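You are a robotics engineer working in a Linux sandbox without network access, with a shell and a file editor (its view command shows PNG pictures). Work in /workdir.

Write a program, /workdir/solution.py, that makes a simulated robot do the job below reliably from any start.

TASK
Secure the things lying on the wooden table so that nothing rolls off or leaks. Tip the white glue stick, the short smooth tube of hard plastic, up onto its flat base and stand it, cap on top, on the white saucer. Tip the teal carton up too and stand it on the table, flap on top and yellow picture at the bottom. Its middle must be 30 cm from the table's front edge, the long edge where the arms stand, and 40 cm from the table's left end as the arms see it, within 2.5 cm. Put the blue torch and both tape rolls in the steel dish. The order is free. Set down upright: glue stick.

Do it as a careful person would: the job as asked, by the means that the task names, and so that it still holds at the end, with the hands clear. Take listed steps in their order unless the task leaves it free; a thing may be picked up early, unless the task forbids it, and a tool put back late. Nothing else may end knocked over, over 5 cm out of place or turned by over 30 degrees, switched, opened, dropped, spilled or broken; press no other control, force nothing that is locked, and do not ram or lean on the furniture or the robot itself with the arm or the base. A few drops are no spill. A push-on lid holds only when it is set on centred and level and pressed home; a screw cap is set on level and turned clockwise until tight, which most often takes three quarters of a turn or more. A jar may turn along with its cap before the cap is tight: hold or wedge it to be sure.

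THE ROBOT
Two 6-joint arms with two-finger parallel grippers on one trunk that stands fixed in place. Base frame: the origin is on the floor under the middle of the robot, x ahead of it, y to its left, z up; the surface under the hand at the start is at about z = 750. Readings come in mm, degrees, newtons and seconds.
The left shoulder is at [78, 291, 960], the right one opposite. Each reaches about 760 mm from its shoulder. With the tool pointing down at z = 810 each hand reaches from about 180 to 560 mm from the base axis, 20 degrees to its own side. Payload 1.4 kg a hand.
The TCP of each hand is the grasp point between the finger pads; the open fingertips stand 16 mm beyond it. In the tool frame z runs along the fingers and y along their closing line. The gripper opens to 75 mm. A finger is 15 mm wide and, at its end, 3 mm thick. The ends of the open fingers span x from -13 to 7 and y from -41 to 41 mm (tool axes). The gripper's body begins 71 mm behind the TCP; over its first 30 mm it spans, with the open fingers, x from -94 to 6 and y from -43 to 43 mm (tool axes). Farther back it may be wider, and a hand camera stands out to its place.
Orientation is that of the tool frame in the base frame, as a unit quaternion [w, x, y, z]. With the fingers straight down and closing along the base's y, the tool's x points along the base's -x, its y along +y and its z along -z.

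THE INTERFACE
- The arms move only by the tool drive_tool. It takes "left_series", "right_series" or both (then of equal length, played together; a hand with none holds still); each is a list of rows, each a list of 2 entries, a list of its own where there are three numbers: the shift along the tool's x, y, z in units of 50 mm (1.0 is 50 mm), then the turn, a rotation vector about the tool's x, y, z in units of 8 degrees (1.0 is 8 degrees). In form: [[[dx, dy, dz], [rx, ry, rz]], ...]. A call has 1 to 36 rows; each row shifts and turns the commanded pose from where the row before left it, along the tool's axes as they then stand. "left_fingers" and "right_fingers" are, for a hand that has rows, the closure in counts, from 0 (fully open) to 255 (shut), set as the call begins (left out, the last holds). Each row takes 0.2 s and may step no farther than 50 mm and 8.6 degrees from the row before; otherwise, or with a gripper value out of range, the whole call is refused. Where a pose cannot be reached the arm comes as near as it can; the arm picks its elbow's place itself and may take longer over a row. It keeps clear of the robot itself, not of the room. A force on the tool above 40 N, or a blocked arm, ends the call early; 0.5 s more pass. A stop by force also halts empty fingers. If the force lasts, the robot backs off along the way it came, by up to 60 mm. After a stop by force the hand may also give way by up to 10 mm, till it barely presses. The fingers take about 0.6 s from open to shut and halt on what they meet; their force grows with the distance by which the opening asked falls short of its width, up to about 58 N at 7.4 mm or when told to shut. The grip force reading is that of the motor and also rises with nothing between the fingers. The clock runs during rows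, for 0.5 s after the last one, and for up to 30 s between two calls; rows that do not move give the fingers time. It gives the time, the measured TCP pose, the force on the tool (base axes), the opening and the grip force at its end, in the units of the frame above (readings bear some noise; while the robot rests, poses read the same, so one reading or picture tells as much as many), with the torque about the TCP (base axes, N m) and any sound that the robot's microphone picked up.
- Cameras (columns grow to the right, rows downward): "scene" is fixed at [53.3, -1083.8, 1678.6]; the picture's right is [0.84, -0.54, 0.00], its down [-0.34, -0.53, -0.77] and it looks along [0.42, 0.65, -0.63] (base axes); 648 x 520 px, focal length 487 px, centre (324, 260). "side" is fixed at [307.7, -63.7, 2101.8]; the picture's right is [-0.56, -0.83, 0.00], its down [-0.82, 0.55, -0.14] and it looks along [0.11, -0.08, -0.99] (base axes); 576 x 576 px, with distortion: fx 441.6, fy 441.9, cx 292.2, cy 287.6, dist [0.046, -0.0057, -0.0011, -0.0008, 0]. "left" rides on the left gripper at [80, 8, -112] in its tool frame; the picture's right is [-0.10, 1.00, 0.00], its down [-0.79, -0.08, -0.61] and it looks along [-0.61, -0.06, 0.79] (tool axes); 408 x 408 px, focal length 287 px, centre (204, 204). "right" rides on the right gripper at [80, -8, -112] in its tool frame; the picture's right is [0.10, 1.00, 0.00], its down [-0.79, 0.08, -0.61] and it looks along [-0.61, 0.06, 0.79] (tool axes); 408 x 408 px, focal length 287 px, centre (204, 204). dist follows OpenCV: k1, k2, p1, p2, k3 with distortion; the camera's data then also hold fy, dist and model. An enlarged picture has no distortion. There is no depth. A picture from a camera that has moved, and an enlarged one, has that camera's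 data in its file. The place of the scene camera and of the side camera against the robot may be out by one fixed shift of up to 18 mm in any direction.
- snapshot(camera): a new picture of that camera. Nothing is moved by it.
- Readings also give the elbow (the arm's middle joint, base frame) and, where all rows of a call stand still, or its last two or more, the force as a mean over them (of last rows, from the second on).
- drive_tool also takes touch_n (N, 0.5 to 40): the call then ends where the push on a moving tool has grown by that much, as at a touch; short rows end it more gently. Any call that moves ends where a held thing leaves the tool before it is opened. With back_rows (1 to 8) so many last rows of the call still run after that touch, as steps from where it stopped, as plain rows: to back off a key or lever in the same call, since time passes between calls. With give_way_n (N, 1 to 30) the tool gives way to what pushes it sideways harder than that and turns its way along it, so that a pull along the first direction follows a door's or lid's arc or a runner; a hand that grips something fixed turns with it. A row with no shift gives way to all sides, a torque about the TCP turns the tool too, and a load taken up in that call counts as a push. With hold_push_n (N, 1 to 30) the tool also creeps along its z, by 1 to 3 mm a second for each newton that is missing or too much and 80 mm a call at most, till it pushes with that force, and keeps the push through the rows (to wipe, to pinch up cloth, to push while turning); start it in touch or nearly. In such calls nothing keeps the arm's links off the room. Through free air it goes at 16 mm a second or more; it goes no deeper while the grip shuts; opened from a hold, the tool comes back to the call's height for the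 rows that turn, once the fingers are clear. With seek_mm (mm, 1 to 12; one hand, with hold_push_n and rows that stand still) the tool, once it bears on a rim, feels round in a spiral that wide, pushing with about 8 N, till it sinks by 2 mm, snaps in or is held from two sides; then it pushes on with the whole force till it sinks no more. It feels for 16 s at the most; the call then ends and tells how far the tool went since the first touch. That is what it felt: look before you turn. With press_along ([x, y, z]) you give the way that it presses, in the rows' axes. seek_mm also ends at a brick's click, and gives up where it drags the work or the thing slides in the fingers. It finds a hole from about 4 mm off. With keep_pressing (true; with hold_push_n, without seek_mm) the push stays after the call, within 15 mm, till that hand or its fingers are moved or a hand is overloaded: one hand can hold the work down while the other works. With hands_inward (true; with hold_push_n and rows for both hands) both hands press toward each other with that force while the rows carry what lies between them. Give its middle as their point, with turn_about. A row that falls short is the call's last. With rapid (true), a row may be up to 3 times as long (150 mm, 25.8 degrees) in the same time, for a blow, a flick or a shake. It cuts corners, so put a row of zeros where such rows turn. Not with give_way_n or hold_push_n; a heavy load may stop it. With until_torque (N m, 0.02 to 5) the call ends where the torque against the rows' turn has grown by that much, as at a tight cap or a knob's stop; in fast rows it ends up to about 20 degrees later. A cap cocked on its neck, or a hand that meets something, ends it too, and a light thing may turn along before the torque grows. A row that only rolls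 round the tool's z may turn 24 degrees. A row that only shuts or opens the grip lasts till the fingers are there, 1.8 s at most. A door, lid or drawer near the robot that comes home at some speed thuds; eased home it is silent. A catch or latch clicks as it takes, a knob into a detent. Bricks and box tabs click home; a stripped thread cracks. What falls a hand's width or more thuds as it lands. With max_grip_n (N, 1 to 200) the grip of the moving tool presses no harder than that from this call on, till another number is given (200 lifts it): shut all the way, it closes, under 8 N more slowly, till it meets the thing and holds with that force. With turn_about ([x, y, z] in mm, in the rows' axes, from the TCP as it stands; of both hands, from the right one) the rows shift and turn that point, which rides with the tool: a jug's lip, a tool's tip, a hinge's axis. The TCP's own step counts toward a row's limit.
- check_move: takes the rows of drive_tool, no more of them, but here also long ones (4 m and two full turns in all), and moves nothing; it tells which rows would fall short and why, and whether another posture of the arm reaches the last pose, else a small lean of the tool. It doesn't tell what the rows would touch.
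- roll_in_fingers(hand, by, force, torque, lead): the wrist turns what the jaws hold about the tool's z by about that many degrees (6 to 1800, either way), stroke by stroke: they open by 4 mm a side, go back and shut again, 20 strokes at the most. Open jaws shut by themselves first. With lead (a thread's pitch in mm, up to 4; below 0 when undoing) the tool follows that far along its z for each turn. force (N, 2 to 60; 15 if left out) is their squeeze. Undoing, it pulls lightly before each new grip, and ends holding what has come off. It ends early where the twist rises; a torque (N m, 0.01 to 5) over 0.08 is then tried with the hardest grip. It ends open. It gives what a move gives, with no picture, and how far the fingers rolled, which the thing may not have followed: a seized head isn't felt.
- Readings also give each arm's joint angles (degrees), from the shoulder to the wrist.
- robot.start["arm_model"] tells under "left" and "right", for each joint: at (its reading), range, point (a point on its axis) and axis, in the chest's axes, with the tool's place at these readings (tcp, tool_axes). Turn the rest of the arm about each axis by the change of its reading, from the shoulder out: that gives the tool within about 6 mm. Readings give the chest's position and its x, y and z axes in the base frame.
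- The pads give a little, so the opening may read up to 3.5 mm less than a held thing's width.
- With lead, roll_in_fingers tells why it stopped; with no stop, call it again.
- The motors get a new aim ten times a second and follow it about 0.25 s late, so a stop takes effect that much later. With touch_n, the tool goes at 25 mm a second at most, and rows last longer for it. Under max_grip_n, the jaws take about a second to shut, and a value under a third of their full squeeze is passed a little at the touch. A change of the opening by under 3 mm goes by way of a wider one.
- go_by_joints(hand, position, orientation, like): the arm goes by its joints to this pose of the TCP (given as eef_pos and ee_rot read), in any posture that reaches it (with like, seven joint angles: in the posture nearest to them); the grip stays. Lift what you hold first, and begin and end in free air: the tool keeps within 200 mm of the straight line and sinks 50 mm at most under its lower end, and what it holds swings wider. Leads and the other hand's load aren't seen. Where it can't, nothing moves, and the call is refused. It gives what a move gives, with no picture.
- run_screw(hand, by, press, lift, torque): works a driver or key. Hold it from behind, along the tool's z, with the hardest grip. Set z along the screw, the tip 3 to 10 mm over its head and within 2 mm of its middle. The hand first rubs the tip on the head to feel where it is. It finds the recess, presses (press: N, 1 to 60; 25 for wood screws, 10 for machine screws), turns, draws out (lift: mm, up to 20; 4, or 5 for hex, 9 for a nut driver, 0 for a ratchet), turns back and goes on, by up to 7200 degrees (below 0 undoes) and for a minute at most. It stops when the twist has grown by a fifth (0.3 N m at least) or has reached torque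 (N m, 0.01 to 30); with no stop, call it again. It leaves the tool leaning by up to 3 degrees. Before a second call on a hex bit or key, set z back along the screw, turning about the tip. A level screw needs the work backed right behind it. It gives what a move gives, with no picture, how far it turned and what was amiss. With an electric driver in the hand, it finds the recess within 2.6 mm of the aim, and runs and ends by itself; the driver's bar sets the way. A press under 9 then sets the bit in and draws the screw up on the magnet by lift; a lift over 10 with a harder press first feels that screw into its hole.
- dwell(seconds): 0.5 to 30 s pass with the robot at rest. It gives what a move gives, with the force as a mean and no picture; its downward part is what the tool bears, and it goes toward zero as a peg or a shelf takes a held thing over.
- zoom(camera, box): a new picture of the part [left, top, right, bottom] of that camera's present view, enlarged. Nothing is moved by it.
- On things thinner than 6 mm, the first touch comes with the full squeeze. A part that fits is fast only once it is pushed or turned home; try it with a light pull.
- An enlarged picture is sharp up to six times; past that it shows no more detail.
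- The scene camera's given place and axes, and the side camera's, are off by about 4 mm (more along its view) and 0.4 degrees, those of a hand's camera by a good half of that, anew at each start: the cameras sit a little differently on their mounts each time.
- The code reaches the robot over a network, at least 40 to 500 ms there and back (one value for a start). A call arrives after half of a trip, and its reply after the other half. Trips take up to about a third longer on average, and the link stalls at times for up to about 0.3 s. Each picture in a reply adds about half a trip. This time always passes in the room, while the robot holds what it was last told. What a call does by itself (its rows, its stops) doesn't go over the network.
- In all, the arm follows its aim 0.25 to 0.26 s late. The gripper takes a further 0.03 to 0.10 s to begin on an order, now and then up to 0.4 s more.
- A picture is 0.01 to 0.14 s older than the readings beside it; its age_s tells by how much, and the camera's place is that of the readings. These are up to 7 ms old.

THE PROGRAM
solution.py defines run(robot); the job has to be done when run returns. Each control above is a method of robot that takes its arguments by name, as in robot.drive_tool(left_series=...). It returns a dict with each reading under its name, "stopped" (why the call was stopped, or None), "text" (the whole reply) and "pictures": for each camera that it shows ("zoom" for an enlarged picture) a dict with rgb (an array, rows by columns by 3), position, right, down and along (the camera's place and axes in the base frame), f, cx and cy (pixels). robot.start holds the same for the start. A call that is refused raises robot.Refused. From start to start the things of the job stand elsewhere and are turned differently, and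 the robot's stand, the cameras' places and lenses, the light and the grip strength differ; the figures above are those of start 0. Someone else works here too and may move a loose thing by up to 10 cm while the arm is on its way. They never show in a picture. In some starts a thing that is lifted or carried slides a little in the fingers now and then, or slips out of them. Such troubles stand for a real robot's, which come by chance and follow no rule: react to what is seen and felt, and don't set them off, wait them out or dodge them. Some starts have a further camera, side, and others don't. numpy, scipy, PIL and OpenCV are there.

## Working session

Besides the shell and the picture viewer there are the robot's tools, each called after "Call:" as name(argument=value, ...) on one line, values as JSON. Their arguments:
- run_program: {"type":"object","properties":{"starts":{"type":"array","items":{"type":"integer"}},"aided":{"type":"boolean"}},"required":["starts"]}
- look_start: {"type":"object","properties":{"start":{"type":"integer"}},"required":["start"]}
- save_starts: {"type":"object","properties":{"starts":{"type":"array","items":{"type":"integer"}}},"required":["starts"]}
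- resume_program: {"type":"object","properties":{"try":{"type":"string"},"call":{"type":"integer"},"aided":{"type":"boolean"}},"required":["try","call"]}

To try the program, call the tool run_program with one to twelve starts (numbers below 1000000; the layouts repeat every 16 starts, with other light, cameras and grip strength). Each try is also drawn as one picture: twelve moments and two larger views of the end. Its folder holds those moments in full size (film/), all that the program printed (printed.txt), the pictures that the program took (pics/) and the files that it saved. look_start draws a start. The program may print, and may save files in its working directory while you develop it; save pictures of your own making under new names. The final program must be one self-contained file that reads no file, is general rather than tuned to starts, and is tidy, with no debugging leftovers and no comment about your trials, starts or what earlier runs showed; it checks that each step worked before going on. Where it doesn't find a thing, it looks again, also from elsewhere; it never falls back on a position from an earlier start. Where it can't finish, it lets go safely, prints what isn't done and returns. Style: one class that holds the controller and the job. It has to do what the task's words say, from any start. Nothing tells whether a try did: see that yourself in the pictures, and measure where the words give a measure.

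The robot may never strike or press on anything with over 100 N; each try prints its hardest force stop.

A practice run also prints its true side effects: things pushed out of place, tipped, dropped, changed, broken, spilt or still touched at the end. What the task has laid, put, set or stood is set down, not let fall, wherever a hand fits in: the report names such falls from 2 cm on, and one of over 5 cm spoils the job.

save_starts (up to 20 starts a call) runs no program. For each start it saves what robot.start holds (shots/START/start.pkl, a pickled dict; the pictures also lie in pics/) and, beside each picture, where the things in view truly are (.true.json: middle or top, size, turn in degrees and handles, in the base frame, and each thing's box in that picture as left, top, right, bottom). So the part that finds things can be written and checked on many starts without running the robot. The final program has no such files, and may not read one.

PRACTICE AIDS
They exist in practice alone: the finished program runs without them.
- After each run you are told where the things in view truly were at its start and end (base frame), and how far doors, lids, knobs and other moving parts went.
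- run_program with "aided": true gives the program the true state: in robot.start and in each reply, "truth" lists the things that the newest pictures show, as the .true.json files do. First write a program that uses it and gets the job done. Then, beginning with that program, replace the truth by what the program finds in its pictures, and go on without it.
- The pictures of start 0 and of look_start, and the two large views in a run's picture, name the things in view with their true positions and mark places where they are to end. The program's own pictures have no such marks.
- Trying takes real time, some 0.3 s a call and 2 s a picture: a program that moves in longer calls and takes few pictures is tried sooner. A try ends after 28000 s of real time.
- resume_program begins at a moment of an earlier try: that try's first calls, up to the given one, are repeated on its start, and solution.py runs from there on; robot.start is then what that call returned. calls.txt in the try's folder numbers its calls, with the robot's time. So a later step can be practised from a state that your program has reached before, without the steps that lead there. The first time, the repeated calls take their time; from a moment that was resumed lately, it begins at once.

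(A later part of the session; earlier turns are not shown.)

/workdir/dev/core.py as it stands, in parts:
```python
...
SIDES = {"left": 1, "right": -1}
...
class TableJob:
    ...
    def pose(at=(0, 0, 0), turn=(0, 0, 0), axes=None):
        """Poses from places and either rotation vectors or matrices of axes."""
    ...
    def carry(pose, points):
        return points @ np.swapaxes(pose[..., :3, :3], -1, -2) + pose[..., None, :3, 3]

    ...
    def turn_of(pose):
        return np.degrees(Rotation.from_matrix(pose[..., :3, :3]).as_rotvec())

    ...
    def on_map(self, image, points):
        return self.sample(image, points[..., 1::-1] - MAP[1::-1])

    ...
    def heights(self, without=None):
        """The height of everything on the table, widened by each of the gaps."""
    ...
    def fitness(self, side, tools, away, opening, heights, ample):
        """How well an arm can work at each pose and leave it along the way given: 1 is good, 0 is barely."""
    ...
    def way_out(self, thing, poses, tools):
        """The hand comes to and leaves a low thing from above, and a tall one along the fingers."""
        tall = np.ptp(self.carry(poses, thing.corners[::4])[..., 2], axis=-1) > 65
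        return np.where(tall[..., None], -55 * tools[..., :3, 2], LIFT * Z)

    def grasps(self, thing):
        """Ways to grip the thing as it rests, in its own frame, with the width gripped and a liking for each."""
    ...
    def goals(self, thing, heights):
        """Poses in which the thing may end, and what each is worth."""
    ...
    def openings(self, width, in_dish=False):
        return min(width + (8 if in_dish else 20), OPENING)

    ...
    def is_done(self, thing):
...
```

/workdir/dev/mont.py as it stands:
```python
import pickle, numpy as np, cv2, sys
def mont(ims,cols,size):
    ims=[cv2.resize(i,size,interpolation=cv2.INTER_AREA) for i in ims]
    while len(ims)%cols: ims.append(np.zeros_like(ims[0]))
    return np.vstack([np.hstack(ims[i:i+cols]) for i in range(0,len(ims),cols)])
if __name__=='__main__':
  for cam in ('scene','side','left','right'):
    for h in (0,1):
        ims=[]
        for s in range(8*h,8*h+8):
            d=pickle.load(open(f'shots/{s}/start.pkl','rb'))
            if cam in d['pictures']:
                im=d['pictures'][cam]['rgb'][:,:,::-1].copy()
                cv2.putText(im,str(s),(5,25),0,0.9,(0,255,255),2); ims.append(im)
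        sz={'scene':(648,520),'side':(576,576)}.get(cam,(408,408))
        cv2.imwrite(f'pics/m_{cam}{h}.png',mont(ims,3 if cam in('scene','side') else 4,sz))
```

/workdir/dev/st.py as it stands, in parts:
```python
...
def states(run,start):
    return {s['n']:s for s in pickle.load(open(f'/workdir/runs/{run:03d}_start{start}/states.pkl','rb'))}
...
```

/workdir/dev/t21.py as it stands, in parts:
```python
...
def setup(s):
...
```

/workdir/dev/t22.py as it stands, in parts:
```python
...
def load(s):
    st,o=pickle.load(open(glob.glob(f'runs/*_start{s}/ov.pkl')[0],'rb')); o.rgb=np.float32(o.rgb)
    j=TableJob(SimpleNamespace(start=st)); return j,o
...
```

Call:
run_program(starts=[111,112,113,114,115,116,117,118])

```text
start 111: the program did not end by itself; ended at 417 s after 223 calls; force stops 0; side effects: syrup carton is still touched; picture: runs/020_start111/film.png
truly, at the start (base frame, mm): glue stick middle [314.0, 168.0, 760.0], turned -90.0 degrees; saucer top [552.0, 175.0, 755.0], turned 180.0 degrees; cough syrup carton middle [400.0, 51.0, 771.0], turned 0.0 degrees; table top top [715.0, -200.0, 750.0], turned -90.0 degrees; pocket torch middle [475.0, 353.0, 767.0], turned 111.0 degrees; dressing dish top [411.0, -223.0, 754.0], turned 165.0 degrees; plaster tape roll middle [303.0, 5.0, 762.0], turned -102.0 degrees; plaster tape roll middle [275.0, -109.0, 762.0], turned 90.0 degrees; glue stick cap middle [282.0, 168.0, 760.0], turned -90.0 degrees; carton flap middle [400.0, 123.0, 771.0], turned to -0.0 degrees (shut 0.0, open 88.0); steel dressing dish middle [411.0, -223.0, 769.0], turned 165.0 degrees; torch switch middle [475.0, 355.0, 784.0], slid to 0.0 (shut 0.0, open 8.0); saucer middle [552.0, 175.0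, 759.0], turned 180.0 degrees; long wrapped bandage middle [566.0, -216.0, 762.0]; torn foil wrapper middle [662.0, -269.0, 753.0]; paper scrap middle [628.0, -333.0, 754.0]
truly, at the end (base frame, mm): glue stick middle [314.0, 168.0, 760.0], turned -90.0 degrees; saucer top [552.0, 175.0, 755.0], turned 180.0 degrees; cough syrup carton middle [544.0, -10.0, 824.0], turned -60.0 degrees; table top top [715.0, -200.0, 750.0], turned -90.0 degrees; pocket torch middle [410.0, -216.0, 771.0], turned -12.0 degrees; plaster tape roll middle [431.0, -255.0, 766.0], turned -130.0 degrees; plaster tape roll middle [378.0, -242.0, 766.0], turned 73.0 degrees; carton flap middle [544.0, -9.0, 896.0], turned to -0.0 degrees (shut 0.0, open 88.0); saucer middle [552.0, 175.0, 759.0], turned 180.0 degrees; long wrapped bandage middle [566.0, -216.0, 762.0]; red latch middle [760.0, -63.0, 848.0], turned to 0.0 degrees (shut 0.0, open 70.0); long gauze roll middle [718.0, 140.0, 763.0]; torch switch middle [412.0, -216.0, 788.0], slid to -0.0 (shut 0.0, open 8.0); steel dressing dish middle [411.0, -227.0, 769.0], turned 166.0 degrees; torn paper sleeve middle [691.0, -236.0, 754.0]; torn foil wrapper middle [662.0, -269.0, 753.0]
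truly, parts that move: carton flap turns from 0 (shut) to 88 (open) degrees: -0 at the start, -0 to -0 on the way, -0 at the end; torch switch slides from 0 (shut) to 8 (open) mm: 0 at the start, 0 to 0 on the way, -0 at the end; clear case lid turns from 0 (shut) to 95 (open) degrees: -0 at the start, -0 to -0 on the way, -0 at the end; red latch turns from 0 (shut) to 70 (open) degrees: 0 at the start, 0 to 0 on the way, 0 at the end
corner [252.9 406.7 750. ] 0.29 sights 12
torch l stop v0.74 lean 18>18 [385. -73. 767.]
torch r goal v1.45 lean 3>3 [ 417. -204.  771.]
tape  r goal v1.33 lean 10>10 [ 438. -251.  769.]
tape  r goal v1.32 lean 15>15 [ 382. -236.  769.]
carto l goal v0.87 lean 45>45 [550.   0. 821.]

start 112: the program ran to its end; ended at 646 s after 280 calls; force stops 0; side effects: none; picture: runs/020_start112/film.png
truly, at the start (base frame, mm): glue stick middle [314.0, 118.0, 760.0], turned -90.0 degrees; saucer top [577.0, 160.0, 755.0], turned 32.0 degrees; cough syrup carton middle [400.0, 1.0, 771.0], turned 0.0 degrees; table top top [715.0, -250.0, 750.0], turned -90.0 degrees; pocket torch middle [366.0, 213.0, 767.0], turned -145.0 degrees; dressing dish top [368.0, -242.0, 754.0], turned -78.0 degrees; plaster tape roll middle [282.0, -17.0, 762.0], turned -157.0 degrees; plaster tape roll middle [263.0, -93.0, 762.0], turned 74.0 degrees; torch switch middle [364.0, 212.0, 784.0], slid to 0.0 (shut 0.0, open 8.0); glue stick cap middle [282.0, 118.0, 760.0], turned -90.0 degrees; carton flap middle [400.0, 73.0, 771.0], turned to -0.0 degrees (shut 0.0, open 88.0); steel dressing dish middle [368.0, -242.0, 769.0], turned -78.0 degrees; saucer middle [577.0, 160.0, 759.0], turned 32.0 degrees; long wrapped bandage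 middle [566.0, -266.0, 762.0]
truly, at the end (base frame, mm): glue stick middle [579.0, 160.0, 791.0], turned 120.0 degrees; saucer top [577.0, 160.0, 755.0], turned 32.0 degrees; cough syrup carton middle [540.0, -54.0, 821.0], turned 170.0 degrees; table top top [715.0, -250.0, 750.0], turned -90.0 degrees; pocket torch middle [356.0, -242.0, 771.0], turned -81.0 degrees; dressing dish top [367.0, -243.0, 754.0], turned -79.0 degrees; plaster tape roll middle [386.0, -215.0, 766.0], turned 103.0 degrees; plaster tape roll middle [394.0, -264.0, 766.0], turned 14.0 degrees
truly, parts that move: torch switch slides from 0 (shut) to 8 (open) mm: 0 at the start, 0 to 0 on the way, -0 at the end; carton flap turns from 0 (shut) to 88 (open) degrees: -0 at the start, -0 to -0 on the way, -0 at the end; clear case lid turns from 0 (shut) to 95 (open) degrees: -0 at the start, -0 to -0 on the way, -0 at the end; red latch turns from 0 (shut) to 70 (open) degrees: 0 at the start, 0 to 0 on the way, 0 at the end; first-aid box lid turns from 0 (shut) to 90 (open) degrees: -0 at the start, -0 to -0 on the way, -0 at the end
corner [251.3 347.3 750. ] -0.11 sights 12
torch r goal v1.17 lean 43>43 [ 357. -246.  771.]
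tape  r goal v1.11 lean 20>20 [ 387. -219.  769.]
tape  r goal v0.84 lean 10>10 [ 396. -267.  776.]
carto l goal v1.01 lean 35>55 [542. -53. 821.]
glue  l stop v0.91 lean 0>0 [351. 107. 760.]
glue  r goal v1.36 lean 30>60 [580. 154. 796.]
overview lost ['glue stick']
saucer (array([580., 157., 796.]), array([0., 0., 1.])) 0.91
All is done.

start 113: the program ran to its end; ended at 724 s after 327 calls; force stops 0; side effects: none; picture: runs/020_start113/film.png
truly, at the start (base frame, mm): glue stick middle [264.0, 118.0, 760.0], turned -90.0 degrees; saucer top [524.0, 133.0, 755.0], turned 153.0 degrees; cough syrup carton middle [350.0, 1.0, 771.0], turned 0.0 degrees; table top top [665.0, -250.0, 750.0], turned -90.0 degrees; pocket torch middle [431.0, 291.0, 767.0], turned -139.0 degrees; dressing dish top [371.0, -201.0, 754.0], turned -51.0 degrees; plaster tape roll middle [238.0, -50.0, 762.0], turned 137.0 degrees; plaster tape roll middle [213.0, -133.0, 762.0], turned -7.0 degrees; glue stick cap middle [232.0, 118.0, 760.0], turned -90.0 degrees; carton flap middle [350.0, 73.0, 771.0], turned to -0.0 degrees (shut 0.0, open 88.0); steel dressing dish middle [371.0, -201.0, 769.0], turned -51.0 degrees; torch switch middle [429.0, 290.0, 784.0], slid to 0.0 (shut 0.0, open 8.0); saucer middle [524.0, 133.0, 759.0], turned 153.0 degrees; long wrapped bandage middle [516.0, -266.0, 762.0]
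truly, at the end (base frame, mm): glue stick middle [525.0, 131.0, 791.0], turned 81.0 degrees; saucer top [524.0, 133.0, 755.0], turned 153.0 degrees; cough syrup carton middle [499.0, -42.0, 821.0], turned -110.0 degrees; table top top [665.0, -250.0, 750.0], turned -90.0 degrees; pocket torch middle [368.0, -213.0, 771.0], turned 131.0 degrees; dressing dish top [373.0, -203.0, 754.0], turned -51.0 degrees; plaster tape roll middle [406.0, -208.0, 766.0], turned 124.0 degrees; plaster tape roll middle [376.0, -170.0, 766.0], turned -79.0 degrees
truly, parts that move: carton flap turns from 0 (shut) to 88 (open) degrees: -0 at the start, -0 to -0 on the way, -0 at the end; torch switch slides from 0 (shut) to 8 (open) mm: 0 at the start, 0 to 0 on the way, -0 at the end; clear case lid turns from 0 (shut) to 95 (open) degrees: -0 at the start, -0 to -0 on the way, -0 at the end; red latch turns from 0 (shut) to 70 (open) degrees: 0 at the start, 0 to 0 on the way, 0 at the end; first-aid box lid turns from 0 (shut) to 90 (open) degrees: -0 at the start, -0 to -0 on the way, -0 at the end
corner [192.3 342.1 750. ] 0.15 sights 12
torch l goal v1.21 lean 38>38 [ 360. -221.  771.]
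tape  l stop v0.87 lean 0>0 [ 263. -108.  762.]
tape  r goal v1.27 lean 25>25 [ 370. -178.  769.]
tape  r goal v0.66 lean 0>0 [ 399. -217.  782.]
carto r goal v1.28 lean 5>85 [493. -57. 821.]
glue  l stop v0.89 lean 0>0 [323. 102. 760.]
glue  l goal v1.36 lean 30>60 [520. 127. 796.]
overview lost ['glue stick']
saucer (array([520., 124., 796.]), array([0., 0., 1.])) 0.92
All is done.

start 114: the program ran to its end; ended at 647 s after 285 calls; force stops 0; side effects: none; picture: runs/020_start114/film.png
truly, at the start (base frame, mm): glue stick middle [314.0, 68.0, 760.0], turned -90.0 degrees; saucer top [581.0, 178.0, 755.0], turned -3.0 degrees; cough syrup carton middle [400.0, -49.0, 771.0], turned 0.0 degrees; table top top [715.0, -300.0, 750.0], turned -90.0 degrees; pocket torch middle [417.0, 159.0, 767.0], turned -150.0 degrees; dressing dish top [430.0, -308.0, 754.0], turned 121.0 degrees; plaster tape roll middle [307.0, -28.0, 762.0], turned 111.0 degrees; plaster tape roll middle [282.0, -185.0, 762.0], turned -153.0 degrees; torch switch middle [415.0, 158.0, 784.0], slid to 0.0 (shut 0.0, open 8.0); glue stick cap middle [282.0, 68.0, 760.0], turned -90.0 degrees; carton flap middle [400.0, 23.0, 771.0], turned to -0.0 degrees (shut 0.0, open 88.0); steel dressing dish middle [430.0, -308.0, 769.0], turned 121.0 degrees; long wrapped bandage middle [566.0, -316.0, 762.0]; saucer middle [581.0, 178.0, 759.0], turned -3.0 degrees; torn foil wrapper middle [662.0, -369.0, 753.0]; paper scrap middle [628.0, -433.0, 754.0]
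truly, at the end (base frame, mm): glue stick middle [585.0, 184.0, 791.0], turned 140.0 degrees; saucer top [581.0, 178.0, 755.0], turned -3.0 degrees; cough syrup carton middle [551.0, -93.0, 821.0], turned -130.0 degrees; table top top [715.0, -300.0, 750.0], turned -90.0 degrees; pocket torch middle [442.0, -301.0, 771.0], turned 122.0 degrees; dressing dish top [432.0, -307.0, 754.0], turned 120.0 degrees; plaster tape roll middle [427.0, -343.0, 766.0], turned 89.0 degrees; plaster tape roll middle [400.0, -297.0, 767.0], turned 167.0 degrees
truly, parts that move: torch switch slides from 0 (shut) to 8 (open) mm: 0 at the start, 0 to 0 on the way, 0 at the end; carton flap turns from 0 (shut) to 88 (open) degrees: -0 at the start, -0 to -0 on the way, -0 at the end; red latch turns from 0 (shut) to 70 (open) degrees: 0 at the start, 0 to 0 on the way, 0 at the end; clear case lid turns from 0 (shut) to 95 (open) degrees: -0 at the start, -0 to -0 on the way, -0 at the end; first-aid box lid turns from 0 (shut) to 90 (open) degrees: -0 at the start, -0 to -0 on the way, -0 at the end
corner [243.  291.7 750. ] 0.17 sights 12
torch r goal v1.21 lean 38>38 [ 439. -314.  775.]
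tape  r goal v1.42 lean 15>15 [ 418. -351.  769.]
tape  r goal v1.29 lean 20>20 [ 393. -305.  769.]
carto r goal v1.33 lean 15>75 [ 544. -107.  821.]
glue  l stop v0.91 lean 0>0 [344.  52. 760.]
glue  r goal v1.36 lean 30>60 [579. 172. 796.]
overview lost ['glue stick']
saucer (array([579., 175., 796.]), array([0., 0., 1.])) 0.84
All is done.

start 115: the program ran to its end; ended at 614 s after 296 calls; force stops 0; side effects: none; picture: runs/020_start115/film.png
truly, at the start (base frame, mm): glue stick middle [363.0, 168.0, 760.0], turned -90.0 degrees; saucer top [587.0, 167.0, 755.0], turned 11.0 degrees; cough syrup carton middle [450.0, 51.0, 771.0], turned 0.0 degrees; table top top [765.0, -200.0, 750.0], turned -90.0 degrees; pocket torch middle [486.0, 326.0, 767.0], turned 107.0 degrees; dressing dish top [380.0, -200.0, 754.0], turned -93.0 degrees; plaster tape roll middle [391.0, 107.0, 762.0], turned -89.0 degrees; plaster tape roll middle [321.0, -36.0, 762.0], turned -115.0 degrees; glue stick cap middle [331.0, 168.0, 760.0], turned -90.0 degrees; carton flap middle [450.0, 123.0, 771.0], turned to -0.0 degrees (shut 0.0, open 88.0); steel dressing dish middle [380.0, -200.0, 769.0], turned -93.0 degrees; torch switch middle [486.0, 328.0, 784.0], slid to 0.0 (shut 0.0, open 8.0); saucer middle [587.0, 167.0, 759.0], turned 11.0 degrees; long wrapped bandage middle [616.0, -216.0, 762.0]
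truly, at the end (base frame, mm): glue stick middle [591.0, 166.0, 791.0], turned 15.0 degrees; saucer top [587.0, 167.0, 755.0], turned 11.0 degrees; cough syrup carton middle [600.0, -2.0, 821.0], turned -140.0 degrees; table top top [765.0, -200.0, 750.0], turned -90.0 degrees; pocket torch middle [372.0, -209.0, 771.0], turned 90.0 degrees; dressing dish top [380.0, -204.0, 754.0], turned -92.0 degrees; plaster tape roll middle [405.0, -235.0, 774.0], turned -80.0 degrees; plaster tape roll middle [405.0, -196.0, 766.0], turned -147.0 degrees
truly, parts that move: carton flap turns from 0 (shut) to 88 (open) degrees: -0 at the start, -0 to -0 on the way, -0 at the end; torch switch slides from 0 (shut) to 8 (open) mm: 0 at the start, 0 to 0 on the way, -0 at the end; red latch turns from 0 (shut) to 70 (open) degrees: 0 at the start, 0 to 0 on the way, 0 at the end; clear case lid turns from 0 (shut) to 95 (open) degrees: -0 at the start, -0 to -0 on the way, -0 at the end; first-aid box lid turns from 0 (shut) to 90 (open) degrees: -0 at the start, -0 to -0 on the way, -0 at the end
corner [292.3 398.9 750. ] -0.26 sights 12
torch l goal v1.21 lean 38>38 [ 359. -207.  771.]
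tape  r goal v0.67 lean 20>20 [ 398. -199.  769.]
carto l stop v0.92 lean 0>0 [420.   8. 771.]
carto l goal v1.40 lean 20>70 [590.  -2. 821.]
glue  l goal v1.29 lean 40>50 [581. 162. 796.]
overview lost ['glue stick']
saucer (array([584., 162., 796.]), array([0., 0., 1.])) 1.05
tape  r goal v0.50 lean 20>20 [ 397. -234.  782.]
overview lost ['glue stick']
saucer (array([584., 162., 796.]), array([0., 0., 1.])) 1.04
All is done.

start 116: the program ran to its end; ended at 532 s after 256 calls; force stops 0; side effects: none; picture: runs/020_start116/film.png
truly, at the start (base frame, mm): glue stick middle [313.0, 168.0, 760.0], turned -90.0 degrees; saucer top [533.0, 203.0, 755.0], turned 8.0 degrees; cough syrup carton middle [400.0, 51.0, 771.0], turned 0.0 degrees; table top top [715.0, -200.0, 750.0], turned -90.0 degrees; pocket torch middle [398.0, 359.0, 767.0], turned -27.0 degrees; dressing dish top [411.0, -116.0, 754.0], turned -9.0 degrees; plaster tape roll middle [327.0, 122.0, 762.0], turned 4.0 degrees; plaster tape roll middle [296.0, -14.0, 762.0], turned 3.0 degrees; steel dressing dish middle [411.0, -116.0, 769.0], turned -9.0 degrees; torch switch middle [400.0, 358.0, 784.0], slid to 0.0 (shut 0.0, open 8.0); glue stick cap middle [281.0, 168.0, 760.0], turned -90.0 degrees; carton flap middle [400.0, 123.0, 771.0], turned to -0.0 degrees (shut 0.0, open 88.0); saucer middle [533.0, 203.0, 759.0], turned 8.0 degrees; long wrapped bandage middle [566.0, -216.0, 762.0]
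truly, at the end (base frame, mm): glue stick middle [534.0, 203.0, 791.0], turned 160.0 degrees; saucer top [533.0, 203.0, 755.0], turned 8.0 degrees; cough syrup carton middle [547.0, -6.0, 821.0], turned 170.0 degrees; table top top [715.0, -200.0, 750.0], turned -90.0 degrees; pocket torch middle [408.0, -108.0, 771.0], turned -8.0 degrees; dressing dish top [410.0, -119.0, 754.0], turned -10.0 degrees; plaster tape roll middle [386.0, -139.0, 766.0], turned -44.0 degrees; plaster tape roll middle [433.0, -146.0, 766.0], turned 19.0 degrees
truly, parts that move: torch switch slides from 0 (shut) to 8 (open) mm: 0 at the start, 0 to 0 on the way, -0 at the end; carton flap turns from 0 (shut) to 88 (open) degrees: -0 at the start, -0 to -0 on the way, -0 at the end; clear case lid turns from 0 (shut) to 95 (open) degrees: -0 at the start, -0 to -0 on the way, -0 at the end; red latch turns from 0 (shut) to 70 (open) degrees: 0 at the start, 0 to 0 on the way, 0 at the end
corner [240.1 399.3 750. ] 0.15 sights 11
torch l goal v1.32 lean 17>17 [ 402. -101.  771.]
Trouble: the torch isn't where it was.
torch l goal v1.32 lean 17>17 [ 402. -101.  771.]
tape  r goal v1.26 lean 20>20 [ 428. -145.  769.]
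tape  r goal v1.00 lean 25>25 [ 377. -139.  769.]
carto l goal v1.26 lean 30>60 [541.   0. 821.]
glue  r goal v0.99 lean 25>65 [525. 203. 796.]
overview lost ['glue stick']
saucer (array([528., 206., 796.]), array([0., 0., 1.])) 1.02
All is done.

start 117: the program ran to its end; ended at 698 s after 328 calls; force stops 0; side effects: none; picture: runs/020_start117/film.png
truly, at the start (base frame, mm): glue stick middle [314.0, 118.0, 760.0], turned -90.0 degrees; saucer top [543.0, 140.0, 755.0], turned -179.0 degrees; cough syrup carton middle [400.0, 1.0, 771.0], turned 0.0 degrees; table top top [715.0, -250.0, 750.0], turned -90.0 degrees; pocket torch middle [366.0, 204.0, 767.0], turned 0.0 degrees; dressing dish top [364.0, -257.0, 754.0], turned 82.0 degrees; plaster tape roll middle [275.0, 43.0, 762.0], turned 98.0 degrees; plaster tape roll middle [332.0, -63.0, 762.0], turned 73.0 degrees; torch switch middle [369.0, 204.0, 784.0], slid to 0.0 (shut 0.0, open 8.0); glue stick cap middle [282.0, 118.0, 760.0], turned -90.0 degrees; carton flap middle [400.0, 73.0, 771.0], turned to -0.0 degrees (shut 0.0, open 88.0); steel dressing dish middle [364.0, -257.0, 769.0], turned 82.0 degrees; saucer middle [543.0, 140.0, 759.0], turned -179.0 degrees; long wrapped bandage middle [566.0, -266.0, 762.0]
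truly, at the end (base frame, mm): glue stick middle [540.0, 138.0, 791.0], turned 119.0 degrees; saucer top [543.0, 140.0, 755.0], turned -179.0 degrees; cough syrup carton middle [546.0, -45.0, 821.0], turned -130.0 degrees; table top top [715.0, -250.0, 750.0], turned -90.0 degrees; pocket torch middle [352.0, -254.0, 771.0], turned -98.0 degrees; dressing dish top [364.0, -258.0, 754.0], turned 82.0 degrees; plaster tape roll middle [383.0, -285.0, 766.0], turned 21.0 degrees; plaster tape roll middle [390.0, -236.0, 766.0], turned 75.0 degrees
truly, parts that move: torch switch slides from 0 (shut) to 8 (open) mm: 0 at the start, 0 to 0 on the way, -0 at the end; carton flap turns from 0 (shut) to 88 (open) degrees: -0 at the start, -0 to -0 on the way, -0 at the end; clear case lid turns from 0 (shut) to 95 (open) degrees: -0 at the start, -0 to -0 on the way, -0 at the end; red latch turns from 0 (shut) to 70 (open) degrees: 0 at the start, 0 to 0 on the way, 0 at the end; first-aid box lid turns from 0 (shut) to 90 (open) degrees: -0 at the start, -0 to -0 on the way, -0 at the end
corner [246.8 358.  750. ] -0.42 sights 12
torch l goal v0.79 lean 42>42 [ 346. -245.  775.]
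tape  r goal v1.25 lean 25>25 [ 384. -230.  769.]
tape  r goal v1.10 lean 20>20 [ 378. -280.  769.]
carto r stop v0.93 lean 0>0 [404. -33. 771.]
carto r goal v1.40 lean 20>70 [544. -44. 821.]
glue  l stop v0.91 lean 0>0 [345. 117. 760.]
glue  r goal v1.36 lean 30>60 [541. 143. 796.]
overview lost ['glue stick']
saucer (array([538., 143., 796.]), array([0., 0., 1.])) 0.97
All is done.

start 118: the program ran to its end; ended at 666 s after 307 calls; force stops 0; side effects: none; picture: runs/020_start118/film.png
truly, at the start (base frame, mm): glue stick middle [363.0, 168.0, 760.0], turned -90.0 degrees; saucer top [623.0, 219.0, 755.0], turned -45.0 degrees; cough syrup carton middle [450.0, 51.0, 771.0], turned 0.0 degrees; table top top [765.0, -200.0, 750.0], turned -90.0 degrees; pocket torch middle [392.0, 330.0, 767.0], turned 161.0 degrees; dressing dish top [439.0, -253.0, 754.0], turned -165.0 degrees; plaster tape roll middle [360.0, 42.0, 762.0], turned -31.0 degrees; plaster tape roll middle [321.0, -116.0, 762.0], turned -16.0 degrees; glue stick cap middle [331.0, 168.0, 760.0], turned -90.0 degrees; torch switch middle [390.0, 330.0, 784.0], slid to 0.0 (shut 0.0, open 8.0); carton flap middle [450.0, 123.0, 771.0], turned to -0.0 degrees (shut 0.0, open 88.0); steel dressing dish middle [439.0, -253.0, 769.0], turned -165.0 degrees; saucer middle [623.0, 219.0, 759.0], turned -45.0 degrees; long wrapped bandage middle [616.0, -216.0, 762.0]
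truly, at the end (base frame, mm): glue stick middle [623.0, 219.0, 791.0], turned 24.0 degrees; saucer top [623.0, 219.0, 755.0], turned -45.0 degrees; cough syrup carton middle [599.0, 2.0, 821.0], turned -180.0 degrees; table top top [765.0, -200.0, 750.0], turned -90.0 degrees; pocket torch middle [441.0, -245.0, 772.0], turned -167.0 degrees; dressing dish top [440.0, -257.0, 754.0], turned -165.0 degrees; plaster tape roll middle [419.0, -286.0, 766.0], turned 103.0 degrees; plaster tape roll middle [470.0, -272.0, 766.0], turned 2.0 degrees
truly, parts that move: torch switch slides from 0 (shut) to 8 (open) mm: 0 at the start, 0 to 0 on the way, -0 at the end; carton flap turns from 0 (shut) to 88 (open) degrees: -0 at the start, -0 to -0 on the way, -0 at the end; red latch turns from 0 (shut) to 70 (open) degrees: 0 at the start, 0 to 0 on the way, 0 at the end; clear case lid turns from 0 (shut) to 95 (open) degrees: -0 at the start, -0 to -0 on the way, -0 at the end; first-aid box lid turns from 0 (shut) to 90 (open) degrees: -0 at the start, -0 to -0 on the way, -0 at the end
corner [299.5 403.1 750. ] 0.19 sights 12
torch l stop v0.77 lean 13>13 [401. -47. 767.]
Trouble: the torch isn't where it was.
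torch l stop v0.79 lean 13>13 [401. -47. 767.]
torch r goal v1.43 lean 13>13 [ 444. -235.  771.]
tape  r goal v1.31 lean 15>15 [ 420. -282.  769.]
tape  r goal v1.33 lean 10>10 [ 478. -267.  769.]
carto l goal v0.76 lean 25>65 [601.   4. 821.]
glue  l goal v1.12 lean 45>45 [626. 226. 796.]
overview lost ['glue stick']
saucer (array([626., 223., 796.]), array([0., 0., 1.])) 0.78
All is done.
```

```bash
cd /workdir/runs/020_start111; ls -la . | head -70; echo; cat printed.txt; echo; tail -12 calls.txt | cut -c1-300; echo; tail -30 dbg.txt 2>/dev/null | cut -c1-200; free -m; df -h /workdir /tmp
```

```text
total 4212
drwxr-xr-x  4 agent agent    4096 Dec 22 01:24 .
drwxr-xr-x 73 agent agent    4096 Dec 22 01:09 ..
-rw-r--r--  1 agent agent    4537 Jan  1  1970 calls.txt
-rw-r--r--  1 agent agent  288596 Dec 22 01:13 d01_scene.jpg
-rw-r--r--  1 agent agent   53218 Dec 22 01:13 d02_left.jpg
-rw-r--r--  1 agent agent   52121 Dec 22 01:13 d03_left.jpg
-rw-r--r--  1 agent agent   51857 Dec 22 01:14 d04_left.jpg
-rw-r--r--  1 agent agent   55576 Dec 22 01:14 d05_left.jpg
-rw-r--r--  1 agent agent  286672 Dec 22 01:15 d06_scene.jpg
-rw-r--r--  1 agent agent   47354 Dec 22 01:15 d07_right.jpg
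-rw-r--r--  1 agent agent   48164 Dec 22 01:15 d08_right.jpg
-rw-r--r--  1 agent agent   51286 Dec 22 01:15 d09_right.jpg
-rw-r--r--  1 agent agent   44022 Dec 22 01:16 d10_right.jpg
-rw-r--r--  1 agent agent   43359 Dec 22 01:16 d11_right.jpg
-rw-r--r--  1 agent agent   47277 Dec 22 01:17 d12_right.jpg
-rw-r--r--  1 agent agent   47237 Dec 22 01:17 d13_right.jpg
-rw-r--r--  1 agent agent  286311 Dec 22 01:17 d14_scene.jpg
-rw-r--r--  1 agent agent   52046 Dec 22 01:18 d15_right.jpg
-rw-r--r--  1 agent agent   46705 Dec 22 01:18 d16_right.jpg
-rw-r--r--  1 agent agent   49668 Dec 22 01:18 d17_right.jpg
-rw-r--r--  1 agent agent   47644 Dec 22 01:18 d18_right.jpg
-rw-r--r--  1 agent agent   49254 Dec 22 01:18 d19_right.jpg
-rw-r--r--  1 agent agent   47270 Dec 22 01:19 d20_right.jpg
-rw-r--r--  1 agent agent   47326 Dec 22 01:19 d21_right.jpg
-rw-r--r--  1 agent agent   46543 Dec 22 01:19 d22_right.jpg
-rw-r--r--  1 agent agent  286131 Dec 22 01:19 d23_scene.jpg
-rw-r--r--  1 agent agent   47092 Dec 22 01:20 d24_right.jpg
-rw-r--r--  1 agent agent   46612 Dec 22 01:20 d25_right.jpg
-rw-r--r--  1 agent agent   48300 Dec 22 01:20 d26_right.jpg
-rw-r--r--  1 agent agent   47618 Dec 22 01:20 d27_right.jpg
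-rw-r--r--  1 agent agent   48561 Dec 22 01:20 d28_right.jpg
-rw-r--r--  1 agent agent   48533 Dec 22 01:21 d29_right.jpg
-rw-r--r--  1 agent agent   48478 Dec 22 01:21 d30_right.jpg
-rw-r--r--  1 agent agent   47719 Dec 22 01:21 d31_right.jpg
-rw-r--r--  1 agent agent   47863 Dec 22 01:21 d32_right.jpg
-rw-r--r--  1 agent agent  285620 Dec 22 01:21 d33_scene.jpg
-rw-r--r--  1 agent agent   59415 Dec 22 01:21 d34_left.jpg
-rw-r--r--  1 agent agent   59148 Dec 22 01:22 d35_left.jpg
-rw-r--r--  1 agent agent   58577 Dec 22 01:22 d36_left.jpg
-rw-r--r--  1 agent agent   55786 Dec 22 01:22 d37_left.jpg
drwxr-xr-x  2 agent agent    4096 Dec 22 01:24 film
-rw-r--r--  1 agent agent 1108146 Jan  1  1970 film.png
drwxr-xr-x  2 agent agent    4096 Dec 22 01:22 pics
-rw-r--r--  1 agent agent     284 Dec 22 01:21 printed.txt
-rw-r--r--  1 agent agent   86589 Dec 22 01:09 solution.py

corner [252.9 406.7 750. ] 0.29 sights 12
torch l stop v0.74 lean 18>18 [385. -73. 767.]
torch r goal v1.45 lean 3>3 [ 417. -204.  771.]
tape  r goal v1.33 lean 10>10 [ 438. -251.  769.]
tape  r goal v1.32 lean 15>15 [ 382. -236.  769.]
carto l goal v0.87 lean 45>45 [550.   0. 821.]

212 401.1 s drive_tool
213 402.3 s drive_tool
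214 402.4 s zoom
215 407.9 s drive_tool
216 408.0 s zoom
217 408.1 s zoom
218 410.6 s drive_tool
219 411.8 s drive_tool
220 413.0 s drive_tool
221 414.2 s drive_tool
222 415.4 s drive_tool
223 416.5 s drive_tool

               total        used        free      shared  buff/cache   available
Mem:            3987         264        3822          13          50        3722
Swap:              0           0           0
Filesystem      Size  Used Avail Use% Mounted on
/dev/vda        252G  8.1G   74G  10% /
/dev/vda        252G  8.1G   74G  10% /
```

View /workdir/runs/020_start111/film.png

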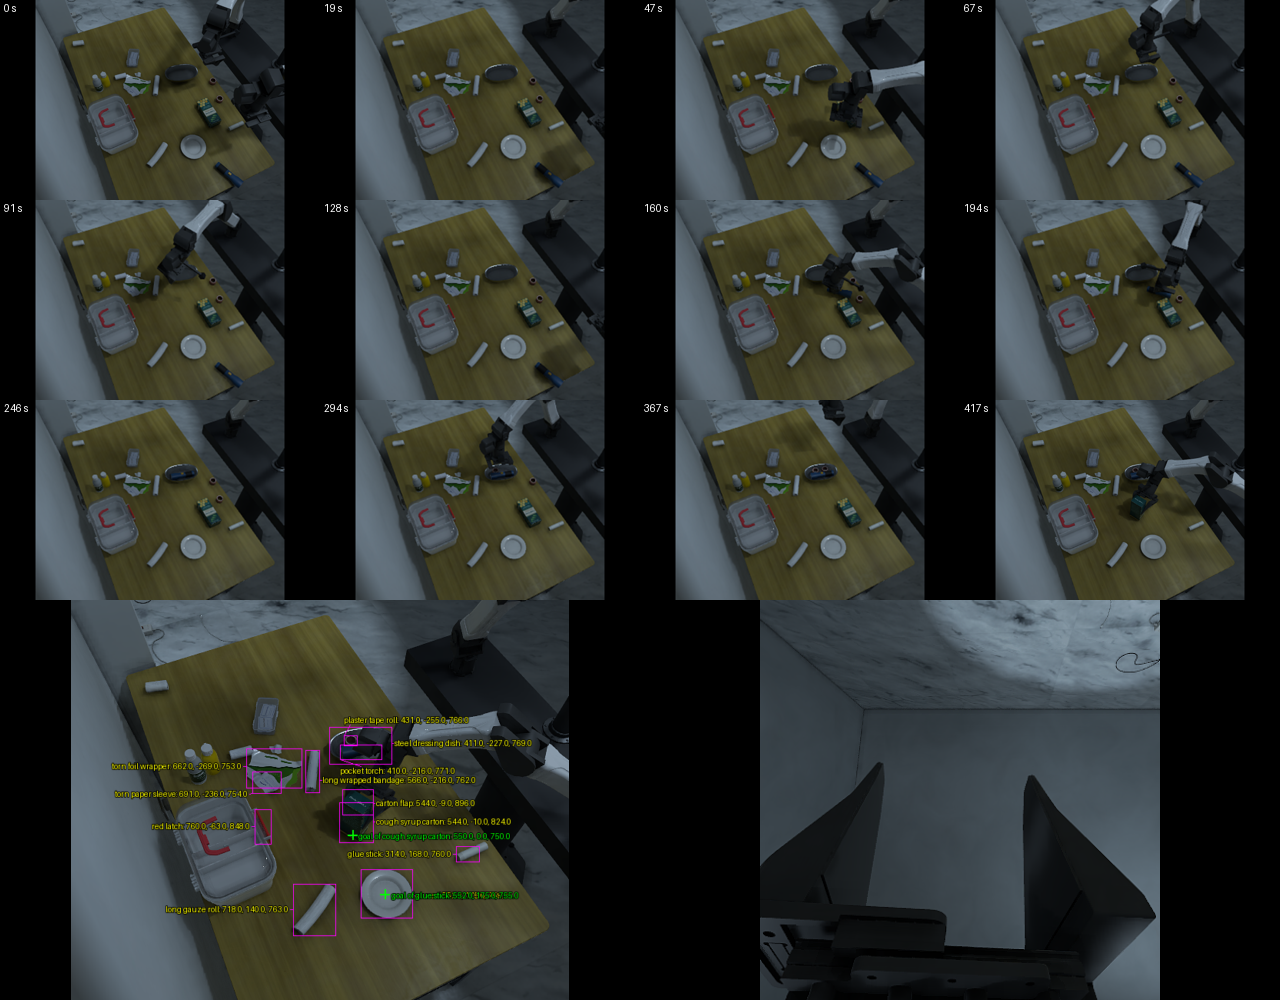

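```bash
cd /workdir; grep -n "confirm right\|goal\|stop\|close_in" runs/020_start115/dbg.txt | cut -c1-130 | head -48; cat dev/m.py
```

```text
12:[41 t=104 cpu=32] torch l goal v1.21 lean 38>38 [ 359. -207.  771.]
24:[50 t=139 cpu=33]   close_in left None
42:[70 t=165 cpu=34]   close_in left -2.150854428259777
61:[83 t=186 cpu=45] tape  r goal v0.67 lean 20>20 [ 398. -199.  769.]
65:[86 t=205 cpu=46]   confirm right tape roll [313.1 -39.1 762.5] d [-0.5 -0.8] 0.0 1.0
73:[93 t=215 cpu=46]   close_in left None
90:[110 t=234 cpu=48]   close_in left -2.306917797491451
97:[116 t=243 cpu=49]   confirm right dish [ 371.1 -208.9  750. ] d [ 1.  -2.8] 1.4 0.82
98:[116 t=243 cpu=49]   confirm right torch [ 365.6 -212.8  771. ] d [-0.   1.8] -2.0 0.74
99:[116 t=243 cpu=49]   confirm right tape roll [ 397.5 -200.5  766.5] d [-1.9  1.6] 0.0 0.85
109:[123 t=252 cpu=59] carto l stop v0.92 lean 0>0 [420.   8. 771.]
120:[131 t=281 cpu=61]   close_in left None
134:[149 t=302 cpu=61]   close_in left 0.5363286266408522
148:[159 t=317 cpu=72] carto l goal v1.40 lean 20>70 [590.  -2. 821.]
160:[167 t=344 cpu=73]   close_in left None
175:[186 t=371 cpu=74]   close_in left 0.019492166900363372
189:[196 t=386 cpu=86] glue  l goal v1.29 lean 40>50 [581. 162. 796.]
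201:[205 t=415 cpu=87]   close_in left None
216:[220 t=437 cpu=89]   close_in left 3.2440854015200102
235:[239 t=479 cpu=130] tape  r goal v0.50 lean 20>20 [ 397. -234.  782.]
240:[245 t=527 cpu=131]   confirm right tape roll [384.5 104.2 762.5] d [-0.1 -1. ] 0.0 1.0
248:[255 t=540 cpu=131]   close_in left None
264:[273 t=563 cpu=134]   close_in left 2.0527860857122278
271:[279 t=571 cpu=134]   confirm right dish [ 370.4 -207.   750. ] d [-0.8  1.9] -0.2 0.87
272:[279 t=571 cpu=135]   confirm right torch [ 364.7 -211.7  771. ] d [-0.1 -0.9] 0.7 0.66
274:[279 t=571 cpu=135]   confirm right tape roll [ 398.3 -198.   766.5] d [1.5 0.7] -0.0 0.87
275:[279 t=571 cpu=135]   confirm right tape roll [ 399.3 -234.1  766.5] d [ 1.7 -2.7] -0.0 0.51
import sys,glob,cv2; sys.path.insert(0,'/workdir/dev')
from mont import mont
import numpy as np
r,s=sys.argv[1].split(':')
d=f'/workdir/runs/{int(r):03d}_start{s}'
fs=sorted(glob.glob(d+'/d*.jpg'))
if len(sys.argv)>2: fs=[f for f in fs if str(int(f.split('/')[-1][1:].split('_')[0])) in sys.argv[2:]]
else: fs=[f for f in fs if 'scene' not in f]
ims=[cv2.imread(f) for f in fs]
for i,f in zip(ims,fs): cv2.putText(i,f.split('/')[-1][1:].split('_')[0],(4,36),0,.6,(255,255,255),2)
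n=len(ims); cols=min(n,8 if n>24 else 6 if n>12 else 4 if n>4 else 2); sz=min(1900//cols,900 if n<3 else 470)
cv2.imwrite('/workdir/pics/t.png',mont(ims,cols,(sz,sz)))
```

```bash
cd /workdir; cat > dev/t63.py <<'E'
import sys; sys.path.insert(0,'dev')
from t21 import *
np.set_printoptions(precision=2)
def state(run,s,k):
    S=[x for x in pickle.load(open(f'runs/{run:03d}_start{s}/states.pkl','rb')) if x['tag']=='overview']
    j=setup(s%16); j.corner=S[k]['corner']; j.clutter[:]=0
    for t,p in zip(j.things,S[k]['poses']): t.pose=p
    return j
if __name__=='__main__':
    j=state(*map(int,sys.argv[1:4]))
    L=np.linalg.inv(j.dish.pose); print('torch',(L@j.torch.pose)[:3,2:].T,'dish',j.dish.pose[:3,3],j.turn_of(j.dish.pose))
    for t in j.rolls: print('roll',(L@t.pose)[:3,3])
    t=[r for r in j.rolls if not j.is_done(r)][-1]; H=j.heights(t); G,W=j.goals(t,H); g,w,lik=j.grasps(t)
    tools=G[:,None]@g
    F=np.max([j.fitness(side,tools,j.way_out(t,G[:,None],tools),j.openings(w.max(),True)-2,H,4) for side in SIDES],0)
    F0=np.max([j.fitness(side,tools,j.way_out(t,G[:,None],tools),j.openings(w.max(),True)-2,H*0,4) for side in SIDES],0)
    for k in range(0,len(G),18): print((L@G[k])[:3,3],W[k:k+18].min().round(2),W[k:k+18].max().round(2),F[k:k+18].max().round(2),F0[k:k+18].max().round(2))
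    pts=j.carry(j.dish.pose,np.stack(np.meshgrid(np.arange(-100,100,.25),np.arange(-60,60,.25),[0]),-1).reshape(480,800,3))
    cv2.imwrite(f'pics/t.png',np.uint8(np.clip((j.on_map(H,pts)[...,0]-750)*5,0,255)))
E
python3 dev/t63.py 20 115 1;  python3 dev/t63.py 20 113 3; python3 dev/t63.py 20 112 2
```

```text
torch [[ 1.    0.06  0.03]
 [-5.83  5.32 21.  ]] dish [ 370.18 -206.15  750.  ] [ 0.    0.   86.98]
roll [164.66  65.31  12.5 ]
roll [311.65   1.98  12.5 ]
[-29.   -27.    19.72] 0.87 0.92 0.25 1.2
[ 29. -27.  19.] 0.81 0.9 0.25 1.2
[ 24. -27.  19.] 0.78 0.8 0.25 1.2
[-24. -27.  19.] 0.8 0.8 0.25 1.2
[ 18. -27.  19.] 0.65 0.71 0.25 1.2
[-18. -27.  19.] 0.65 0.65 0.25 1.2
[  9. -27.  19.] 0.47 0.51 0.6 1.2
[ 35.   -27.    26.27] 0.4 0.49 0.55 1.2
[-35.   -27.    29.32] 0.37 0.47 0.73 1.2
[ -9. -27.  19.] 0.45 0.45 0.72 1.2
torch [[ 0.99  0.1   0.03]
 [-6.81  7.79 21.  ]] dish [ 365.65 -211.83  750.  ] [  0.     0.   126.83]
roll [ 22.24 -25.04  16.5 ]
roll [202.38  15.08  12.5 ]
[-29. -27.  19.] 0.86 0.98 0.25 1.2
[-24. -27.  19.] 0.86 0.92 0.25 1.2
[-18. -27.  19.] 0.74 0.82 -0.01 1.2
[-35.   -27.    26.26] 0.46 0.55 0.25 1.2
[-18.   -24.    30.95] 0.06 0.51 1.2 1.2
[-24.  -24.   32.3] 0.18 0.41 1.2 1.2
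[-29.  -24.   42.2] 0.14 0.27 1.2 1.2
[ 29. -24.  44.] 0.08 0.1 1.2 1.2
[ 29. -27.  44.] 0.06 0.06 1.2 1.2
[ 29.   -21.    47.08] -0.09 0.03 1.2 1.2
torch [[-1.   -0.    0.03]
 [ 1.65  8.39 21.  ]] dish [ 368.86 -246.94  750.  ] [ 0.    0.   99.12]
roll [ 23.56 -24.51  16.5 ]
roll [165.16  79.22  12.5 ]
[-29. -27.  19.] 0.92 0.95 -0.02 1.2
[-24. -27.  19.] 0.86 0.92 0.25 1.2
[-18. -27.  19.] 0.79 0.81 -0.03 1.2
[-18. -24.  19.] 0.68 0.7 0.25 1.2
[-24.   -24.    29.81] 0.17 0.58 1.2 1.2
[-35.   -27.    28.43] 0.38 0.47 0.68 1.2
[-29.   -24.    43.61] -0.06 0.14 1.2 1.2
[ 29. -24.  44.] 0.1 0.1 1.2 1.2
[ 29.   -21.    44.35] 0.05 0.07 1.2 1.2
[ 29. -27.  44.] 0.06 0.06 1.2 1.2
```

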